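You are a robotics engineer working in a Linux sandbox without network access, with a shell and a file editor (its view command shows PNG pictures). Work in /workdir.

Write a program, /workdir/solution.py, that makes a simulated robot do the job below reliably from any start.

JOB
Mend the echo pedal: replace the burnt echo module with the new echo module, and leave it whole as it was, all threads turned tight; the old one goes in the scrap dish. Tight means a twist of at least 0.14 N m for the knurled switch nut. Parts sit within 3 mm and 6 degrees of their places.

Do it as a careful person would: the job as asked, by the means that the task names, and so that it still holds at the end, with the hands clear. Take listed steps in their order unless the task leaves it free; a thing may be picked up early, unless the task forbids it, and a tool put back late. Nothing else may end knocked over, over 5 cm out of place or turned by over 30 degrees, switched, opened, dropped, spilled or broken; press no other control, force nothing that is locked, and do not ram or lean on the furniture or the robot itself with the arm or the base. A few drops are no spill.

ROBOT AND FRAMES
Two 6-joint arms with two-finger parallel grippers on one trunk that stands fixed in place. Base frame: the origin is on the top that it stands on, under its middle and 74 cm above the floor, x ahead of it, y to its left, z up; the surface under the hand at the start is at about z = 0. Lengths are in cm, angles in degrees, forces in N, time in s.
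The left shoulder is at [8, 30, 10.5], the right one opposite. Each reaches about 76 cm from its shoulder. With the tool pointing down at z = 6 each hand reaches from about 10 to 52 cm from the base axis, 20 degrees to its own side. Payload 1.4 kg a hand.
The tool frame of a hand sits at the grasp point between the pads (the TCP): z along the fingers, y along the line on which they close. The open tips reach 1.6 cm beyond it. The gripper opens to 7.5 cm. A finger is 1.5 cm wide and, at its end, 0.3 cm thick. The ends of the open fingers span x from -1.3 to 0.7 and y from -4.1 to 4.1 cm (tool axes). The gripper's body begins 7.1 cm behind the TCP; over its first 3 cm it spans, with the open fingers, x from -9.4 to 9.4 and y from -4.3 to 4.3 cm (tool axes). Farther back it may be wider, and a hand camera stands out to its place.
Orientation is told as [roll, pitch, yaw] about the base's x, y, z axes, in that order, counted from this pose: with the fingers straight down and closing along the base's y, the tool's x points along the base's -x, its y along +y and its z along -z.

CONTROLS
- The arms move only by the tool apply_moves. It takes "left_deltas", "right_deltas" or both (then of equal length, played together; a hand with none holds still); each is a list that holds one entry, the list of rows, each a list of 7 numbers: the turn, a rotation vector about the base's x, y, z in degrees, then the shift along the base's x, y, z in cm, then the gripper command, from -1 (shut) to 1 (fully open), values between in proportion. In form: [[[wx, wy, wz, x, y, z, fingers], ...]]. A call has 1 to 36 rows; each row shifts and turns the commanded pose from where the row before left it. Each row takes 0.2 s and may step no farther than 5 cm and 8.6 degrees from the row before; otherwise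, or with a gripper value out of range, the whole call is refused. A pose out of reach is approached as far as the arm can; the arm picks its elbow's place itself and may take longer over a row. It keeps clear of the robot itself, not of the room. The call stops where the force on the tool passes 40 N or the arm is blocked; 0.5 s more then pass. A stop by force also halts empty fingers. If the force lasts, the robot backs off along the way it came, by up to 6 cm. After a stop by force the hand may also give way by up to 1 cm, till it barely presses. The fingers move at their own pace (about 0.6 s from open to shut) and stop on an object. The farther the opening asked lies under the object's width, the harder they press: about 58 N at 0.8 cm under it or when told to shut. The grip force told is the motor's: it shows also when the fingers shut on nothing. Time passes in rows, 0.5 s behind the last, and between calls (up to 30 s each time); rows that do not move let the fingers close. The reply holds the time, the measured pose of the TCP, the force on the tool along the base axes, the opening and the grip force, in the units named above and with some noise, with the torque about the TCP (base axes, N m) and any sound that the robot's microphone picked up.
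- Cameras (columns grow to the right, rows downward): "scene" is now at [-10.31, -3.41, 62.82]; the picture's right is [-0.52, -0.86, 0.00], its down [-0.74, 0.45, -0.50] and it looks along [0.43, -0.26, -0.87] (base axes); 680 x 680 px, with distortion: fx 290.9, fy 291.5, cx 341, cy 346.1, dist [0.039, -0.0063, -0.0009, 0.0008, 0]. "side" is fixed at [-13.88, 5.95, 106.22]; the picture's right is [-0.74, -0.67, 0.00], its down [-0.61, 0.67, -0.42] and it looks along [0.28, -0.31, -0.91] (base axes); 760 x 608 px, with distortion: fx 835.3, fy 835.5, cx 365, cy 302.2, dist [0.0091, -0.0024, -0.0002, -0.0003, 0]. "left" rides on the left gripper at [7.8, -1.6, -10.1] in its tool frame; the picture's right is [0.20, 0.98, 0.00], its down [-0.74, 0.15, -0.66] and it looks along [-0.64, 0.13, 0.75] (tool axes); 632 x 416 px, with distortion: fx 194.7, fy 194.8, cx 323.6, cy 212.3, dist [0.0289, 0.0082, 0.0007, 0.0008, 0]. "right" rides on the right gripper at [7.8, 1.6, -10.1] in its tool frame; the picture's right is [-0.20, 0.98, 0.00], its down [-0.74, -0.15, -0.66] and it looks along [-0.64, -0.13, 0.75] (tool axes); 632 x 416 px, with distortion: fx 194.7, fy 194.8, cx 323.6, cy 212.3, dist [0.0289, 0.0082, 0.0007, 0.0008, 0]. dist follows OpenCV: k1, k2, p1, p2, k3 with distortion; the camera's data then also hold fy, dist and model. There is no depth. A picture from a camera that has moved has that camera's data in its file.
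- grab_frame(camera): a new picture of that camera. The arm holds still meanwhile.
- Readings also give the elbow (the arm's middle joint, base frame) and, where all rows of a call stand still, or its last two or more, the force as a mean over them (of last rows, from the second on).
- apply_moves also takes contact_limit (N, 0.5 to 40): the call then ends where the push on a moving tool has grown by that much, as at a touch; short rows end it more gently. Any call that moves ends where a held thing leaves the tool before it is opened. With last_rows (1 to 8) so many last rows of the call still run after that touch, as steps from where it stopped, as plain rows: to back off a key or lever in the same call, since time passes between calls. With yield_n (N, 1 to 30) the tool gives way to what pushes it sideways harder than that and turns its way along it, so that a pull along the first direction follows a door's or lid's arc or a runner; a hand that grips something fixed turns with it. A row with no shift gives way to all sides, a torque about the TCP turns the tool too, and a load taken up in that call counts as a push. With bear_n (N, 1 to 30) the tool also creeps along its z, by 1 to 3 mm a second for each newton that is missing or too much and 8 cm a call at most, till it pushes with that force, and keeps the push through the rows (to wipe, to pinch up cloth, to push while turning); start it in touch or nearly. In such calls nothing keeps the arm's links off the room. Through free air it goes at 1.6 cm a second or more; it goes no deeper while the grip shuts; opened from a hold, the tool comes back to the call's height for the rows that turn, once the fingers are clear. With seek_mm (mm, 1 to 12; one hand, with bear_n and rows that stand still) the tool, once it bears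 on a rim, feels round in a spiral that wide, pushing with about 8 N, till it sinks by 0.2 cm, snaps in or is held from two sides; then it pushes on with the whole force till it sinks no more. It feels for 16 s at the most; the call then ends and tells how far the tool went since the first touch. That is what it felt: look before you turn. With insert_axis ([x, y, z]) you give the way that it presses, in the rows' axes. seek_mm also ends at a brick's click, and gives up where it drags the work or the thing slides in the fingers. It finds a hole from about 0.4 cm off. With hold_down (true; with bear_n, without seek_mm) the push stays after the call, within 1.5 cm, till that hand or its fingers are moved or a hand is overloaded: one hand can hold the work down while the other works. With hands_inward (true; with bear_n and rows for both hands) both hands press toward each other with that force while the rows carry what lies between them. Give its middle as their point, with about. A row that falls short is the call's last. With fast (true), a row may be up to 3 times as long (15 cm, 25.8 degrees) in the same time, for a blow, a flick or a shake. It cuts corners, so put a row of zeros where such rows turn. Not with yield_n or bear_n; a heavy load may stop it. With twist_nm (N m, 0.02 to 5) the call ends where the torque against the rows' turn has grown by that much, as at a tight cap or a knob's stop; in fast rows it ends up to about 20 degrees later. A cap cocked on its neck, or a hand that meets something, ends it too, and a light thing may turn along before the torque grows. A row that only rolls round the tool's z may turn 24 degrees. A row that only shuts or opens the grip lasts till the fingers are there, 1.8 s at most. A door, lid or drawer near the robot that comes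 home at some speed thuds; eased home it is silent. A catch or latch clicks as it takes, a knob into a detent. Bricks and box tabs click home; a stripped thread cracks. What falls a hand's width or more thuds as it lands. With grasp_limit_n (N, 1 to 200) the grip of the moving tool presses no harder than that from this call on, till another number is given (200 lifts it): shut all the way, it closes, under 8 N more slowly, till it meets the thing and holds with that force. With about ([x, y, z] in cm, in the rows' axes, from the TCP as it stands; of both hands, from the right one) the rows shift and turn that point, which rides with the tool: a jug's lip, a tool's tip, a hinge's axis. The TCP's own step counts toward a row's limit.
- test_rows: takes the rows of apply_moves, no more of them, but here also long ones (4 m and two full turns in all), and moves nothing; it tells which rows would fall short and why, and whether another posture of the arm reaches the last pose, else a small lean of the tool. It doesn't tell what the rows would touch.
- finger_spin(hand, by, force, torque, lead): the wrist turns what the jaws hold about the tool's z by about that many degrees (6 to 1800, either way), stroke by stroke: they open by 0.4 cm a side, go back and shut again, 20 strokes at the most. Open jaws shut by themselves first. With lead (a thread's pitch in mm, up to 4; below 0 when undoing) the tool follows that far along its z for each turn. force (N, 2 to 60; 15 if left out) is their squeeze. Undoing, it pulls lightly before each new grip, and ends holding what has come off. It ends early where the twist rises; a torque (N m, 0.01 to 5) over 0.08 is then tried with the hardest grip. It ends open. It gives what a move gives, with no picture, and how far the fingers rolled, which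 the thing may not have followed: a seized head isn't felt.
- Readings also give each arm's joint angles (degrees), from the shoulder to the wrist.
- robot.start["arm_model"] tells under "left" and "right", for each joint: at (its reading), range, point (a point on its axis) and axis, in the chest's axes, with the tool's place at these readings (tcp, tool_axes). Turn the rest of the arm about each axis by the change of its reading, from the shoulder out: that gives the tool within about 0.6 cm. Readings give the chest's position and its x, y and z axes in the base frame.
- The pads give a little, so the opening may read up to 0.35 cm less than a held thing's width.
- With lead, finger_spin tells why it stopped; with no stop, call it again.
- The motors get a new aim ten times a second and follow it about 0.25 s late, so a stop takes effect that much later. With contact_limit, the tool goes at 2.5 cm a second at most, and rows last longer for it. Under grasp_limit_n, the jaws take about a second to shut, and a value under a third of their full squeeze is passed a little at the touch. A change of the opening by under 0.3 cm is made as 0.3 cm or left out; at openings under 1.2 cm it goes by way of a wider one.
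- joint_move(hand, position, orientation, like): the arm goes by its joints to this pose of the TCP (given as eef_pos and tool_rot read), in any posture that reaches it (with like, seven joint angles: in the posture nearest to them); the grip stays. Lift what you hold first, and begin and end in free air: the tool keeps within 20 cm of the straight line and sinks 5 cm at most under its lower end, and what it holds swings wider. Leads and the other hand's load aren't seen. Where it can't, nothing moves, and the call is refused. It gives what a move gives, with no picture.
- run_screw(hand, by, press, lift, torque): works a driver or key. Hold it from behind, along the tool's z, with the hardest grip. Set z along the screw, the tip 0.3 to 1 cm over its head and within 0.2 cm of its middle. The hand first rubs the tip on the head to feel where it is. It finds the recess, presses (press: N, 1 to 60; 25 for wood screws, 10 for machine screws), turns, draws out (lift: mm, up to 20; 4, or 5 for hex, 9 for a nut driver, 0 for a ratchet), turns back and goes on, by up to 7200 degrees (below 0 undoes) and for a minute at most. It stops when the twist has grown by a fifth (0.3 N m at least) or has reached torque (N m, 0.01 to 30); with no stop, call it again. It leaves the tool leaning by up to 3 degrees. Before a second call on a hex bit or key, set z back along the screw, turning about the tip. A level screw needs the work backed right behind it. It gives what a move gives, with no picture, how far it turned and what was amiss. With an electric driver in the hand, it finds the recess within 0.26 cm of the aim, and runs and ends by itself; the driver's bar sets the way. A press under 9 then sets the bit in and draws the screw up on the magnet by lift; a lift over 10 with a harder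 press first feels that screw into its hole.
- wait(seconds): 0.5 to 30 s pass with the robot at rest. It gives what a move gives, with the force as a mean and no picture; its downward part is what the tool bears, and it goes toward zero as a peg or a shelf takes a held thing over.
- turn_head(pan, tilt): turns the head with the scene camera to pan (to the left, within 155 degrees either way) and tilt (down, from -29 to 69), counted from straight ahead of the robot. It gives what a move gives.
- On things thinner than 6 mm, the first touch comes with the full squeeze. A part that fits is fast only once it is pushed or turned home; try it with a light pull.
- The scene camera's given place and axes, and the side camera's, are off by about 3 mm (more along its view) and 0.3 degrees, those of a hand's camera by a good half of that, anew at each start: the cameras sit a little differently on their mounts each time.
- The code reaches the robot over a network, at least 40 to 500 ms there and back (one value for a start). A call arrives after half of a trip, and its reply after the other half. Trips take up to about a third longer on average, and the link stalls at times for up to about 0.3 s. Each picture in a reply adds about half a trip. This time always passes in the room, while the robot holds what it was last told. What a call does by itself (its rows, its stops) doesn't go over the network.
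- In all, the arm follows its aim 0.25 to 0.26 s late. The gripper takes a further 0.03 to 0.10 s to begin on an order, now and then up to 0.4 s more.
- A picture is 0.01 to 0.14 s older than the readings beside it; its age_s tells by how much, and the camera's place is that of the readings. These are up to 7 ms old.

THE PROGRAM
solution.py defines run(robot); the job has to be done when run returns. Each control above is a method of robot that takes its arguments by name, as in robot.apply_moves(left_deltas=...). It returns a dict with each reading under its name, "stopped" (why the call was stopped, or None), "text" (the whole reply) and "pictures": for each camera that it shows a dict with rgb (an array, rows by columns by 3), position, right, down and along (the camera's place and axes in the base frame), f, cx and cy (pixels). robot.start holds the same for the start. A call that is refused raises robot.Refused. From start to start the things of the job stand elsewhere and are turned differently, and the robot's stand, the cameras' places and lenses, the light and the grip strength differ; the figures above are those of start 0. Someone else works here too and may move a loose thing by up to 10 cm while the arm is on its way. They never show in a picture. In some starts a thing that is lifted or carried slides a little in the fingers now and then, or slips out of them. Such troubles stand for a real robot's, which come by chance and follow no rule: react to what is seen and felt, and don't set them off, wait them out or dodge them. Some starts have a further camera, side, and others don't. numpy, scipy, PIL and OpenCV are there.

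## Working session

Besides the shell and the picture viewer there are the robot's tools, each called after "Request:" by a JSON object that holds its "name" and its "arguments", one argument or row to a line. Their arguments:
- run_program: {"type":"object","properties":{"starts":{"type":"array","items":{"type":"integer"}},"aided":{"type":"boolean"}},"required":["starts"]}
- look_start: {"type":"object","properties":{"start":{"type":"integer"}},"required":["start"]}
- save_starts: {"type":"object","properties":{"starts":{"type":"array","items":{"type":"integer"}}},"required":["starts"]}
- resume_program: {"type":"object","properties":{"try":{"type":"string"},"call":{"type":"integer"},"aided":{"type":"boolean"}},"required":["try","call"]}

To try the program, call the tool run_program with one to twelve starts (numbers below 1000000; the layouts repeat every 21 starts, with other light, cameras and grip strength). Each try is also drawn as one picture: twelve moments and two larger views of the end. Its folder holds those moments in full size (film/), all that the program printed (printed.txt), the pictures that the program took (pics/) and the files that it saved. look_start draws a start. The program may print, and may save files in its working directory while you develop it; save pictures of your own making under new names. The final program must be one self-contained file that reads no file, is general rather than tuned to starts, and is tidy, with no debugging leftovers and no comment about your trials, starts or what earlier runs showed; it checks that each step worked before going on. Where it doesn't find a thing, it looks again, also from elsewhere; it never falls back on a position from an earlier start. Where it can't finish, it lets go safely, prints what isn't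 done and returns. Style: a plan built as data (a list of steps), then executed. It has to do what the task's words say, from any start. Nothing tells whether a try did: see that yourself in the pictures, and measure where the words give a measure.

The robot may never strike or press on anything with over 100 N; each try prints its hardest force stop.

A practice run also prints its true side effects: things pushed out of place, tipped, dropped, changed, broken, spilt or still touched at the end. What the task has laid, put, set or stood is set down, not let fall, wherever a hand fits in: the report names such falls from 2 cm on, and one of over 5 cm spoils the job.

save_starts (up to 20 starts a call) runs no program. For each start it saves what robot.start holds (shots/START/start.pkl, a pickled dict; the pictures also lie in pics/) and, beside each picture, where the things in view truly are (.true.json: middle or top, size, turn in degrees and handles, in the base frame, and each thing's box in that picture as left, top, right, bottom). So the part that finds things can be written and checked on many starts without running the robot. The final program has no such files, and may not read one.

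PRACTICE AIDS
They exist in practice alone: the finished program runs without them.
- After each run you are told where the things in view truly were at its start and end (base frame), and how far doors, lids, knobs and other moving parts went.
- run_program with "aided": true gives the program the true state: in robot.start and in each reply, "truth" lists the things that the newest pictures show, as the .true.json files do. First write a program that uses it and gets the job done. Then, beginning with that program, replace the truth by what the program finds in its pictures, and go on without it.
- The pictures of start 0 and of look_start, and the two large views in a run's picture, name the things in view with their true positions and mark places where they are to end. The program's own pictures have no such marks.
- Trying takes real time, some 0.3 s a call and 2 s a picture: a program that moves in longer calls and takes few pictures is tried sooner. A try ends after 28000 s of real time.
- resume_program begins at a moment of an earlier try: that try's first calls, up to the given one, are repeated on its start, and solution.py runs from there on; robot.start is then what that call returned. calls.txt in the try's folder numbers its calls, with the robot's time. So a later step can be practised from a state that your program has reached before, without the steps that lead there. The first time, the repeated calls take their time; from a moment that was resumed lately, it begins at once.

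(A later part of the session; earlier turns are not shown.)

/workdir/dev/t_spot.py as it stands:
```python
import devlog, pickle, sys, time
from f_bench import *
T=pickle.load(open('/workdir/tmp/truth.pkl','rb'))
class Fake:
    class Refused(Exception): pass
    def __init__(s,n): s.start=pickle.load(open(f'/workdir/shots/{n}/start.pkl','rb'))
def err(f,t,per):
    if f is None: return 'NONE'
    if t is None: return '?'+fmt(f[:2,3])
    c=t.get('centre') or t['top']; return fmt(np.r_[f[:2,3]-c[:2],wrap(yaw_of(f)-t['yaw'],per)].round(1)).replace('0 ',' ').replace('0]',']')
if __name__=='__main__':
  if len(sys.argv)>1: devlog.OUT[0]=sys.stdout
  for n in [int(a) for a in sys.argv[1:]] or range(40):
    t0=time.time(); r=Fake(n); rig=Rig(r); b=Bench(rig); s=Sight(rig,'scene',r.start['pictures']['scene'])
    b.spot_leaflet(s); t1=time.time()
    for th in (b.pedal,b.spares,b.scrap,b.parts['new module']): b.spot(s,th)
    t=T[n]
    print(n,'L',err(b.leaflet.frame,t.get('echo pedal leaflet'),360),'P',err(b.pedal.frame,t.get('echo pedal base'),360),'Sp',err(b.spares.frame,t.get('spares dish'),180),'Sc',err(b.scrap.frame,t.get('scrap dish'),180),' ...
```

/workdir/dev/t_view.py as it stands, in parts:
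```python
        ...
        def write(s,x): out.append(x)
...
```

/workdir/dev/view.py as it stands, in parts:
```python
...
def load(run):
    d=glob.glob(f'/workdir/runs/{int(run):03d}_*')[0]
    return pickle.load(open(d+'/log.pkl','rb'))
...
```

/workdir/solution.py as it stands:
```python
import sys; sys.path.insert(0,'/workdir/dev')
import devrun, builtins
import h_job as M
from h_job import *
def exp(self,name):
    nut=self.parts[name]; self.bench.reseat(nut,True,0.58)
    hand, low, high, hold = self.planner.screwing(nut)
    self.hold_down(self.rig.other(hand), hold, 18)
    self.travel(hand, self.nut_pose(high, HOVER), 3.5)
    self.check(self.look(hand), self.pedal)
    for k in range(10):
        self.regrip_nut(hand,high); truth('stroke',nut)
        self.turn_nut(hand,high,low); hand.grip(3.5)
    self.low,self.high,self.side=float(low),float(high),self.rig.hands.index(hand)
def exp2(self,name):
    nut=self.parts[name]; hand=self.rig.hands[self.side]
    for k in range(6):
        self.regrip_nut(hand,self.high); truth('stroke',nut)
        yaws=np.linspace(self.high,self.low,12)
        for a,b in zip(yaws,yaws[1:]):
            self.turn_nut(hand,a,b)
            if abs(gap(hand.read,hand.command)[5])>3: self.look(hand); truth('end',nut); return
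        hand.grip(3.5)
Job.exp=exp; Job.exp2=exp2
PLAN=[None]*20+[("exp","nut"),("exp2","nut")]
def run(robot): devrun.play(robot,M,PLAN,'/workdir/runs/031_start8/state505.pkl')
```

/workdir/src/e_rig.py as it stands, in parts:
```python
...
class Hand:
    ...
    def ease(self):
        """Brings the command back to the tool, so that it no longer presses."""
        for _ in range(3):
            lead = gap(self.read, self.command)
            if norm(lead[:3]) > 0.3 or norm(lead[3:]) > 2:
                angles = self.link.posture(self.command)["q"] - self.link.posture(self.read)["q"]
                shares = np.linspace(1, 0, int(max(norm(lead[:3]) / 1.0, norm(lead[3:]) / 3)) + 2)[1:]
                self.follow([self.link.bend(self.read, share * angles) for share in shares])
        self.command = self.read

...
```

```bash
cd /workdir; cut -c1-170 runs/032_start8/out.txt | grep -v -E " (settled|route|touch|measure|shut|mount) " | sed 's/believed.*true/true/; s/abs err.*pedal/pedal/'
```

```text
505 STATE 505 step 20 t 0
505 == exp nut
505 pair right [84.44 147.57 -7.10 -1.20 15.38 -14.69 -95.38] 4.04
516 holding left [-0.59 1.22 16.63] [-0.29 0.00 -0.31 -0.16 1.37 0.23]
525    TRUTH stroke nut true [-0.04 -0.01 0.55 47.00] tilt 0 pedal [0.15 0.70 1.57] 0
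526 stroke 0.54 None [-0.06 0.02 -0.15 0.43 0.31 0.75] [-1.10 0.30 0.30] [-0.05 -0.01 0.11] 1.96
532    TRUTH stroke nut true [-0.04 -0.01 0.55 -100.00] tilt 0 pedal [0.14 0.68 1.58] 0
533 stroke 0.50 None [-0.01 -0.03 -0.03 -0.09 0.90 0.85] [0.00 0.30 1.10] [0.04 -0.29 0.05] 1.93
539    TRUTH stroke nut true [-0.04 -0.01 0.55 126.00] tilt 0 pedal [0.14 0.68 1.58] 0
540 stroke 0.46 None [-0.01 -0.03 -0.02 -0.36 0.06 0.64] [4.20 2.60 1.80] [-0.24 0.15 0.12] 1.93
546    TRUTH stroke nut true [-0.04 -0.01 0.45 -11.00] tilt 0 pedal [0.13 0.67 1.58] 0
547 stroke 0.42 None [-0.03 -0.14 -0.11 -0.86 0.40 0.56] [2.20 0.50 1.50] [-0.12 -0.03 0.10] 1.93
552    TRUTH stroke nut true [0.06 0.08 0.45 -145.00] tilt 0 pedal [0.13 0.67 2.57] 0
553 stroke 0.38 None [-0.11 -0.16 -0.08 -1.07 0.58 0.80] [4.80 3.60 2.40] [-0.12 0.00 0.12] 1.93
561    TRUTH stroke nut true [0.03 -0.02 0.45 81.00] tilt 0 pedal [0.12 0.66 2.54] 0
562 stroke 0.33 None [-0.12 -0.11 0.00 -0.78 0.69 0.07] [3.90 0.80 1.00] [-0.02 0.02 0.10] 1.93
570    TRUTH stroke nut true [0.03 -0.02 0.35 -56.00] tilt 0 pedal [0.12 0.66 2.54] 0
571 stroke 0.29 None [0.03 -0.14 -0.06 -1.23 0.89 0.99] [1.80 2.20 0.10] [-0.04 -0.14 0.08] 1.93
579    TRUTH stroke nut true [0.06 0.08 0.35 170.00] tilt 0 pedal [0.12 0.66 2.55] 0
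580 stroke 0.25 None [-0.07 -0.12 -0.06 -0.56 0.19 0.69] [5.10 3.80 1.30] [-0.31 0.22 0.07] 1.93
588    TRUTH stroke nut true [0.06 0.08 0.25 35.00] tilt 0 pedal [0.12 0.65 2.55] 0
589 stroke 0.21 None [-0.05 -0.08 -0.08 -0.43 0.46 0.84] [2.40 0.70 -0.10] [-0.18 0.03 0.13] 1.93
596    TRUTH stroke nut true [0.06 0.08 0.25 -100.00] tilt 0 pedal [0.12 0.65 2.55] 0
597 stroke 0.17 None [-0.04 -0.11 -0.04 -0.52 0.68 0.79] [1.50 2.20 -0.20] [-0.20 0.00 0.11] 1.93
598 STATE 598 step 21 t 1023.80
598 == exp2 nut
605    TRUTH stroke nut true [-0.04 0.10 0.25 125.00] tilt 0 pedal [0.11 0.65 2.55] 0
606 stroke 0.17 None [-0.02 -0.06 -0.04 0.13 -0.12 0.98] [-2.50 -2.00 -0.70] [0.02 0.04 0.07] 2.02
607 stroke 0.16 None [-0.10 0.01 -0.07 -0.06 0.14 0.98] [4.60 2.80 -0.10] [-0.08 0.07 0.10] 2.02
608 stroke 0.16 None [-0.04 -0.02 -0.07 -0.24 -0.27 0.89] [-1.50 -1.00 0.10] [0.19 0.11 0.10] 1.96
609 stroke 0.16 None [-0.04 -0.05 -0.07 -0.36 -0.17 1.09] [-1.40 -1.40 -2.20] [0.01 -0.03 0.10] 1.96
610 stroke 0.15 None [0.01 -0.04 -0.08 -0.38 -0.18 1.00] [2.00 1.80 0.30] [-0.06 -0.01 0.09] 1.93
611 stroke 0.15 None [-0.03 -0.05 -0.09 -0.44 -0.06 1.10] [6.20 3.00 0.20] [0.05 0.20 0.11] 1.93
612 stroke 0.14 None [-0.07 -0.06 -0.08 -0.59 -0.05 1.00] [7.20 2.60 0.10] [-0.05 0.22 0.13] 1.93
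613 stroke 0.14 None [-0.04 -0.14 -0.07 -0.81 -0.03 1.00] [1.90 2.20 -0.20] [0.03 0.07 0.12] 1.93
614 stroke 0.14 None [-0.07 -0.17 -0.08 -0.89 0.31 0.90] [-3.30 -0.90 0.20] [0.06 -0.22 0.15] 1.93
615 stroke 0.13 None [-0.12 -0.14 -0.08 -1.21 0.31 1.09] [1.70 1.10 -0.40] [0.10 -0.03 0.08] 1.93
616 stroke 0.13 None [-0.11 -0.17 -0.11 -1.05 0.43 0.69] [2.00 1.40 0.90] [0.02 -0.01 0.10] 1.93
622    TRUTH stroke nut true [0.03 -0.02 0.15 -10.00] tilt 0 pedal [0.11 0.65 2.53] 0
623 stroke 0.13 None [-0.08 -0.06 -0.00 -0.29 0.16 0.33] [-5.40 -4.80 -0.30] [0.02 -0.07 0.07] 2.02
624 stroke 0.12 None [-0.11 -0.07 -0.01 -0.25 0.04 0.16] [-4.40 -2.90 1.00] [0.08 -0.04 0.09] 1.96
625 stroke 0.12 None [-0.07 -0.08 -0.03 -0.29 -0.05 0.55] [-2.10 -1.80 -0.10] [0.02 -0.08 0.09] 1.93
626 stroke 0.11 None [-0.09 -0.09 -0.01 -0.44 0.01 0.45] [-0.70 -1.10 -0.80] [0.09 0.05 0.08] 1.93
627 stroke 0.11 None [-0.10 -0.07 -0.00 -0.44 0.12 0.35] [2.80 0.70 -0.30] [0.13 0.05 0.12] 1.93
628 stroke 0.11 None [-0.10 -0.11 -0.03 -0.54 0.24 0.75] [1.50 1.60 -0.40] [0.00 0.05 0.10] 1.93
629 stroke 0.10 None [-0.13 -0.11 -0.04 -0.58 -0.04 0.35] [5.00 3.10 0.70] [-0.06 0.15 0.10] 1.93
630 stroke 0.10 None [-0.15 -0.14 -0.03 -0.75 0.29 0.55] [-3.70 0.20 0.20] [0.10 -0.19 0.03] 1.93
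631 stroke 0.10 None [-0.15 -0.15 -0.03 -0.89 0.45 0.65] [1.80 2.90 0.30] [0.08 -0.16 0.09] 1.93
632 stroke 0.09 None [-0.17 -0.14 -0.06 -0.88 0.42 0.55] [1.90 1.20 0.80] [0.05 0.04 0.06] 1.93
633 stroke 0.09 None [-0.18 -0.15 -0.06 -0.93 0.47 0.44] [1.80 0.80 -0.80] [-0.02 -0.20 0.08] 1.93
639    TRUTH stroke nut true [0.01 -0.12 0.15 -146.00] tilt 0 pedal [0.11 0.65 2.51] 0
640 stroke 0.08 None [-0.22 -0.02 -0.03 -0.07 0.07 0.85] [5.00 1.90 0.00] [0.06 0.18 0.15] 2.02
641 stroke 0.08 None [-0.24 -0.18 -0.05 -0.28 -0.05 0.88] [-2.00 -2.10 0.10] [0.09 0.10 0.09] 2.02
642 stroke 0.08 None [-0.23 -0.10 -0.04 -0.25 0.22 0.77] [-6.20 -3.90 -0.10] [-0.04 -0.08 0.13] 1.96
643 stroke 0.07 None [-0.23 -0.06 -0.06 -0.33 0.05 0.87] [-1.90 -3.70 0.00] [0.15 0.04 0.12] 1.93
644 stroke 0.07 None [-0.20 -0.14 -0.04 -0.45 0.20 0.78] [6.00 3.20 1.10] [0.12 0.21 0.10] 1.93
645 stroke 0.07 None [-0.21 -0.18 -0.06 -0.61 0.23 0.79] [2.20 1.10 1.10] [0.15 0.05 0.07] 1.93
646 stroke 0.06 None [-0.23 -0.21 -0.08 -0.59 0.26 0.79] [2.80 1.40 0.70] [0.11 0.05 0.09] 1.93
647 stroke 0.06 None [-0.25 -0.23 -0.07 -0.96 0.50 0.89] [1.50 0.50 -0.40] [0.27 -0.10 0.10] 1.93
648 stroke 0.05 None [-0.27 -0.25 -0.05 -1.21 0.34 0.78] [2.70 1.70 -0.30] [0.28 -0.01 0.14] 1.93
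649 stroke 0.05 None [-0.28 -0.25 -0.04 -1.29 0.47 1.08] [1.80 0.80 0.00] [0.26 -0.13 0.14] 1.93
650 stroke 0.05 None [-0.29 -0.25 -0.09 -0.99 0.87 0.67] [1.80 2.50 1.40] [-0.08 -0.21 0.12] 1.93
658    TRUTH stroke nut true [-0.08 0.01 0.15 80.00] tilt 0 pedal [0.20 0.74 3.47] 0
659 stroke 0.04 None [-0.06 -0.08 0.00 0.24 -0.24 0.54] [0.50 1.80 1.90] [-0.18 0.03 0.12] 1.93
660 stroke 0.04 None [-0.10 -0.10 -0.02 0.17 -0.31 0.41] [-2.80 -1.80 0.40] [0.06 -0.07 0.08] 1.93
661 stroke 0.04 None [-0.11 -0.14 -0.02 0.06 -0.32 0.29] [-2.70 -1.00 0.20] [0.13 -0.08 0.10] 1.93
662 stroke 0.03 None [-0.09 -0.14 -0.02 -0.01 -0.14 0.29] [3.40 4.40 3.00] [-0.15 -0.17 0.07] 1.93
663 stroke 0.03 None [-0.09 -0.18 -0.03 -0.15 -0.46 0.39] [5.40 3.00 2.10] [0.03 0.19 0.14] 1.93
664 stroke 0.02 None [-0.13 -0.18 -0.04 -0.26 -0.16 0.60] [1.60 2.00 1.00] [-0.17 0.03 0.07] 1.93
665 stroke 0.02 None [-0.17 -0.21 -0.04 -0.26 0.10 0.60] [1.70 2.20 1.10] [-0.17 -0.14 0.10] 1.93
666 stroke 0.02 None [-0.20 -0.23 -0.04 -0.43 0.06 0.40] [3.30 1.70 0.70] [0.03 0.13 0.13] 1.93
667 stroke 0.01 None [-0.23 -0.23 -0.04 -0.46 0.18 0.70] [2.00 1.40 2.40] [0.03 -0.07 0.11] 1.93
668 stroke 0.01 None [-0.26 -0.23 -0.01 -0.33 0.34 0.80] [1.50 0.80 0.20] [-0.04 -0.19 0.09] 1.93
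669 stroke 0.01 None [-0.33 -0.16 -0.01 -0.39 0.28 0.49] [1.00 -0.20 -0.10] [0.07 -0.24 0.13] 1.93
675    TRUTH stroke nut true [-0.08 0.01 0.05 -55.00] tilt 0 pedal [0.20 0.74 3.46] 0
676 stroke 0.00 None [-0.03 -0.08 0.05 -0.31 -0.24 0.97] [-1.50 -1.30 0.20] [0.07 0.04 0.07] 1.93
677 stroke 0 None [-0.04 -0.12 0.04 -0.36 -0.18 0.92] [-3.60 -2.00 -0.40] [0.10 -0.01 0.07] 1.93
678 stroke 0 None [-0.07 -0.14 0.02 -0.42 -0.08 0.62] [-2.50 -1.40 0.10] [0.02 -0.03 0.12] 1.93
679 stroke 0 None [-0.09 -0.18 0.02 -0.56 0.03 0.52] [1.50 1.20 0.70] [0.12 -0.10 0.10] 1.93
680 stroke 0 None [-0.10 -0.19 0.00 -0.57 0.36 0.63] [-1.50 -1.20 -0.80] [0.07 -0.06 0.07] 1.93
681 stroke 0 None [-0.12 -0.21 -0.01 -0.68 0.53 0.83] [1.40 1.40 2.20] [0.08 0.09 0.07] 1.93
682 stroke 0 None [-0.13 -0.20 0.01 -0.46 0.55 0.63] [5.60 3.60 2.10] [-0.16 0.11 0.10] 1.93
683 stroke 0 None [-0.15 -0.20 -0.00 -0.48 0.63 0.83] [4.40 3.70 2.90] [-0.16 0.01 0.09] 1.93
684 stroke 0 None [-0.18 -0.25 -0.02 -0.49 0.59 0.53] [4.80 5.60 2.20] [-0.24 0.12 0.10] 1.93
685 stroke 0 None [-0.20 -0.22 -0.03 -0.23 0.52 0.83] [3.00 1.20 1.90] [-0.06 0.06 0.07] 1.93
686 stroke 0 None [-0.24 -0.17 -0.04 -0.20 0.57 1.02] [1.60 0.60 1.70] [-0.20 -0.05 0.08] 1.93
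693    TRUTH stroke nut true [-0.06 0.11 0.05 170.00] tilt 0 pedal [0.19 0.74 3.46] 0
694 stroke 0 None [-0.06 0.00 -0.02 -0.37 -0.28 1.25] [-2.40 -2.50 0.30] [0.06 0.10 0.03] 1.96
695 stroke 0 None [-0.03 -0.05 -0.06 -0.24 -0.10 1.17] [-4.80 -2.00 -0.80] [-0.17 -0.02 0.02] 1.93
696 stroke 0 None [-0.10 -0.03 -0.05 -0.53 -0.24 1.37] [2.50 1.00 0.60] [0.13 0.12 0.09] 1.93
697 stroke 0 None [-0.14 -0.08 -0.07 -0.84 -0.06 1.38] [-2.70 -4.40 -0.10] [0.34 0.09 0.09] 1.93
698 stroke 0 None [-0.09 -0.15 -0.07 -0.88 0.34 1.28] [2.80 2.30 0.00] [0.10 0.06 0.14] 1.93
699 stroke 0 None [-0.11 -0.20 -0.05 -0.89 0.37 1.28] [-1.80 -0.70 0.00] [0.11 -0.08 0.12] 1.93
700 stroke 0 None [-0.12 -0.23 -0.06 -0.91 0.49 1.38] [5.30 3.10 1.10] [0.02 0.07 0.00] 1.93
701 stroke 0 None [-0.19 -0.17 -0.04 -1.30 0.40 1.67] [2.70 1.30 0.40] [0.25 0.00 0.12] 1.93
702 stroke 0 None [-0.15 -0.22 -0.10 -1.28 0.50 1.56] [2.50 4.30 1.70] [0.06 -0.20 0.03] 1.93
703 stroke 0 None [-0.25 -0.15 -0.09 -1.41 0.94 1.76] [-0.60 -0.90 -1.30] [0.25 -0.20 0.18] 1.93
704 stroke 0 None [-0.22 -0.20 -0.08 -1.11 0.65 1.35] [3.50 3.10 1.60] [-0.15 0.04 0.19] 1.93
705 STATE 705 step 22 t 1170.30
```

```bash
cd /workdir; python - <<'EOF'
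s=open('solution.py').read()
s=s.replace('PLAN=[None]*20+[("exp","nut"),("exp2","nut")]','PLAN=[None]*22+[("exp2","nut")]').replace('031_start8/state505','032_start8/state705').replace('range(6)','range(3)').replace('12)','30)').replace('>3:','>14:')
open('solution.py','w').write(s)
EOF
python -c "import solution"
```

```text
(no output)
```

Request:
{"name": "resume_program", "arguments": {
  "try": "032_start8",
  "call": 705,
  "aided": true
}}

```text
start 8: the program ran to its end; ended at 1244 s after 63 calls; force stops 0; side effects: ep cover is still touched; picture: runs/033_start8/film.png
truly, at the start (base frame, cm): echo pedal base middle [24.3, -7.7, 2.7], turned -77.0 degrees; echo pedal cover middle [24.3, -7.6, 2.2], turned -77.0 degrees; new echo module middle [14.2, 10.8, 1.3], turned -95.0 degrees; knurled switch nut middle [25.8, -13.8, 4.1], turned -77.0 degrees; pedal knob middle [22.9, -1.6, 4.6], turned -77.0 degrees; pedal knob middle [23.6, -4.7, 4.6], turned -77.0 degrees; pedal knob middle [24.4, -7.8, 4.6], turned -77.0 degrees; scrap dish top [22.5, -40.2, 0.4], turned -106.0 degrees; patch lead middle [34.7, 33.7, 0.7]; power plug middle [46.7, 31.6, 0.9], turned -90.0 degrees; power plug middle [46.7, 35.6, 0.9], turned -90.0 degrees; power plug middle [46.7, 38.8, 0.9], turned -90.0 degrees; patch lead middle [34.7, 40.9, 0.7]; patch plug middle [24.8, 31.6, 1.1], turned -90.0 degrees; patch lead tray middle [31.2, 40.8, 0.5], turned -90.0 degrees; power plug middle [46.7, 42.8, 0.9], turned -90.0 degrees
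truly, at the end (base frame, cm): echo pedal base middle [22.8, -8.0, 2.7], turned -90.0 degrees; echo pedal cover middle [22.9, -8.0, 2.1], turned -90.0 degrees; knurled switch nut middle [22.9, -14.3, 4.1], turned -179.0 degrees; pedal knob middle [26.8, 5.8, 0.8], turned -54.0 degrees; pedal knob middle [15.5, -6.6, 0.8], turned -59.0 degrees; pedal knob middle [15.5, -13.1, 0.8], turned -78.0 degrees; burnt echo module middle [21.0, -39.8, 1.3], turned 70.0 degrees; scrap dish top [22.5, -40.2, 0.4], turned -106.0 degrees; spares dish middle [14.6, 10.7, 0.7], turned -95.0 degrees; echo pedal leaflet middle [43.1, -11.3, 13.3], turned -87.0 degrees; scrap dish middle [22.5, -40.2, 0.7], turned -106.0 degrees; patch plug middle [24.8, 31.6, 1.1], turned -90.0 degrees; patch plug middle [24.8, 35.6, 1.1], turned -90.0 degrees; patch lead middle [34.7, 33.7, 0.7]; patch plug middle [24.8, 38.8, 1.1], turned -90.0 degrees; power plug middle [46.7, 31.6, 0.9], turned -90.0 degrees
FAILED 22 exp2 ['nut'] Trouble('the right hand was stopped: stopped in row 1 (right hand): the held thing left the tool; the commanded pose is now the measured one')
```

```bash
cd /workdir; cut -c1-170 runs/033_start8/out.txt | grep -v -E " (settled|route|touch|measure|shut|mount) " | sed 's/believed.*true/true/; s/abs err.*pedal/pedal/; s/None \[[^]]* \([^ ]*\)\] \[[^]]*\] \[[^]]* \([^ ]*\)\]/lead \1 Mz \2/' | tail -50
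```

```text
725 stroke 0 lead 2.50 Mz 0.31 1.93
726 stroke 0 lead 3.00 Mz 0.31 1.93
727 stroke 0 lead 2.70 Mz 0.33 1.93
728 stroke 0 lead 3.10 Mz 0.38 1.93
729 stroke 0 lead 3.40 Mz 0.48 1.93
730 stroke 0 lead 3.61 Mz 0.40 1.93
731 stroke 0 lead 3.40 Mz 0.45 1.93
732 stroke 0 lead 4.11 Mz 0.46 1.93
733 stroke 0 lead 3.91 Mz 0.48 1.96
734 stroke 0 lead 4.31 Mz 0.65 1.96
735 stroke 0 lead 4.51 Mz 0.54 1.96
736 stroke 0 lead 4.71 Mz 0.56 1.96
737 stroke 0 lead 4.61 Mz 0.57 1.96
738 stroke 0 lead 5.00 Mz 0.60 1.96
739 stroke 0 lead 4.80 Mz 0.63 2.00
747    TRUTH stroke nut true [-0.05 0.04 -0.05 -86.00] tilt 0 pedal [0.15 0.58 3.51] 0
748 stroke 0 lead 3.49 Mz 0.50 1.98
749 stroke 0 lead 3.97 Mz 0.57 2.00
750 stroke 0 lead 3.65 Mz 0.64 2.05
751 stroke 0 lead 3.24 Mz 0.52 2.07
752 stroke 0 lead 2.33 Mz 0.27 2.07
753 stroke 0 lead 1.23 Mz 0.22 2.07
754 stroke 0 lead 0.73 Mz 0.11 2.02
755 stroke 0 lead -0.27 Mz -0.02 1.98
756 stroke 0 lead 0.93 Mz 0.29 1.93
757 stroke 0 lead 3.13 Mz 0.46 1.93
758 stroke 0 lead 4.22 Mz 0.59 1.96
759 stroke 0 lead 3.93 Mz 0.66 2.00
760 stroke 0 lead 3.64 Mz 0.47 2.05
761 stroke 0 lead 2.94 Mz 0.42 2.07
762 stroke 0 lead 2.16 Mz 0.29 2.07
763 stroke 0 lead 0.47 Mz -0.04 2.00
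764 stroke 0 lead 0.57 Mz 0.08 1.96
765 stroke 0 lead 1.17 Mz 0.20 1.91
766 stroke 0 lead 2.37 Mz 0.27 1.91
767 stroke 0 lead 2.66 Mz 0.38 1.91
768    !! apply_moves (stopped in row 1 (right hand): the held thing left the tool; the commanded pose is now the measured one)
768 Traceback (most recent call last):
  File "/workdir/dev/devrun.py", line 64, in play
    try: getattr(job,action)(*args)
         ~~~~~~~~~~~~~~~~~~~^^^^^^^
  File "solution.py", line 21, in exp2
    self.turn_nut(hand,a,b)
    ~~~~~~~~~~~~~^^^^^^^^^^
  File "/workdir/src/h_job.py", line 211, in turn_nut
    stop = hand.follow([hand.aim(self.nut_pose(yaw, PITCH * (yaw - start) / 360)) for yaw in yaws], **limits)
  File "/workdir/src/e_rig.py", line 115, in follow
    raise Trouble(f"the {self.side} hand was stopped: {reply['stopped'] or 'out of reach'}")
a_geo.Trouble: the right hand was stopped: stopped in row 1 (right hand): the held thing left the tool; the commanded pose is now the measured one
```

```bash
cd /workdir; cut -c1-170 runs/033_start8/out.txt | grep -v -E " (settled|route|touch|measure|shut|mount) " | sed 's/believed.*true/true/; s/abs err.*pedal/pedal/; s/None \[[^]]* \([^ ]*\)\] \[[^]]*\] \[[^]]* \([^ ]*\)\]/lead \1 Mz \2/' | head -19; cat runs/033_start8/printed.txt | cut -c1-300
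```

```text
705 STATE 705 step 22 t 0
705 == exp2 nut
710    TRUTH stroke nut true [-0.08 0.01 -0.05 35.00] tilt 0 pedal [0.19 0.73 3.45] 0
711 stroke 0 lead 0.32 Mz -0.04 1.98
712 stroke 0 lead 0.81 Mz 0.08 1.93
713 stroke 0 lead 1.01 Mz 0.06 1.93
714 stroke 0 lead 1.40 Mz 0.14 1.93
715 stroke 0 lead 1.30 Mz 0.17 1.93
716 stroke 0 lead 1.40 Mz 0.17 1.93
717 stroke 0 lead 1.80 Mz 0.25 1.93
718 stroke 0 lead 1.70 Mz 0.20 1.93
719 stroke 0 lead 1.80 Mz 0.22 1.93
720 stroke 0 lead 2.10 Mz 0.25 1.93
721 stroke 0 lead 2.30 Mz 0.23 1.93
722 stroke 0 lead 2.10 Mz 0.29 1.93
723 stroke 0 lead 2.50 Mz 0.37 1.93
724 stroke 0 lead 2.39 Mz 0.29 1.93
725 stroke 0 lead 2.50 Mz 0.31 1.93
726 stroke 0 lead 3.00 Mz 0.31 1.93
FAILED 22 exp2 ['nut'] Trouble('the right hand was stopped: stopped in row 1 (right hand): the held thing left the tool; the commanded pose is now the measured one')
```

```bash
cd /workdir; grep -n -i -E "command" dev/arm.py | head; sed -n 1,12p runs/033_start8/calls.txt; python - <<'EOF'
import pickle
d=pickle.load(open('/workdir/shots/8/start.pkl','rb')); print([k for k in d]); print(d['text'][:1500])
EOF
cat dev/t_plan.py | head -60
```

```text
1 1.6 s turn_head
2 1.9 s grab_frame
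3 8.9 s apply_moves
4 11.6 s apply_moves
5 11.9 s grab_frame
6 12.3 s grab_frame
7 19.2 s apply_moves
8 19.5 s grab_frame
9 25.0 s apply_moves
10 25.3 s grab_frame
11 28.7 s apply_moves
12 29.0 s grab_frame
['stopped', 'text', 't', 'left_eef_pos', 'left_tool_rot', 'left_force', 'left_moment', 'left_width', 'left_finger_force', 'left_joint angles', 'left_elbow', 'right_eef_pos', 'right_tool_rot', 'right_force', 'right_moment', 'right_width', 'right_finger_force', 'right_joint angles', 'right_elbow', 'chest position', 'chest axes', 'head pan, tilt', 'pictures', 'arm_model']
t: 0.0
left_eef_pos: [39.76, 29.63, 10.46]
left_tool_rot: [-0.3, 1.2, 0.1]
left_force: [0.3, -0.6, 0.1]
left_moment: [-0.02, 0.01, 0.0]
left_width: 7.5
left_finger_force: 0.1
left_joint angles: [0.4, 25.7, 0.0, 77.7, 77.8, 89.6, 0.5]
left_elbow: [19.48, 29.89, 34.3]
right_eef_pos: [30.57, -29.65, 12.47]
right_tool_rot: [0.3, 1.6, 0.1]
right_force: [0.1, -0.9, 0.2]
right_moment: [-0.02, 0.04, 0.02]
right_width: 7.5
right_finger_force: 0.1
right_joint angles: [0.5, 5.3, 0.0, 99.5, 76.9, 89.7, 0.4]
right_elbow: [10.4, -29.99, 36.8]
chest position: [-0.0, 0.02, 10.49]
chest axes: [[1.0, 0.0, 0.0], [0.0, 1.0, 0.0], [0.0, 0.0, 1.0]]
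head pan, tilt: [-27.5, 64.4]
from t_spot import *
from g_plan import *
def world(n):
    r=Fake(n); rig=Rig(r); b=Bench(rig); s=Sight(rig,'scene',r.start['pictures']['scene']); t=T[n]
    b.spot_leaflet(s); p=t['echo pedal base']; b.put(b.pedal,flat(*p['centre'][:2],0,p['yaw']))
    for k in (n%21,n%21+21):
        if k in T:
            m=T[k].get('new echo module'); sc=T[k].get('scrap dish')
            if m: b.put(b.spares,flat(*m['centre'][:2],0,m['yaw'])); b.put(b.parts['new module'],b.spares.frame)
            if sc: b.put(b.scrap,flat(*(sc.get('top') or sc['centre'])[:2],0,sc['yaw']))
    b.chart([s]); return rig,b,Planner(b)
if __name__=='__main__':
  for n in [int(a) for a in sys.argv[1:]] or range(21):
    rig,b,pl=world(n); P=b.parts; print(n,fmt(b.pedal.frame[:2,3]),fmt(yaw_of(b.pedal.frame))); devlog.OUT[0]=sys.stdout; t0=time.time()
    def tryit(f,*a):
        try: return f(*a)
        except Trouble as e: print('   TROUBLE',e)
    for k in (3,2,1):
        tryit(pl.pull,P[f'knob {k}']); P[f'knob {k}'].seated=False; b.pedal.assemble()
    tryit(pl.screwing,P['nut']); P['nut'].seated=False
    pl.grasp(P['cover'],[b.frame_of(P['cover'])]); P['cover'].seated=False; b.pedal.assemble()
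    tryit(pl.pull,P['burnt module']); P['burnt module'].seated=False
    m=P['new module']
    if m.frame is not None: pl.grasp(m,[m.frame,b.frame_of(b.pedal)@m.seat])
    print('  time',round(time.time()-t0,1)); devlog.OUT[0]=None
```

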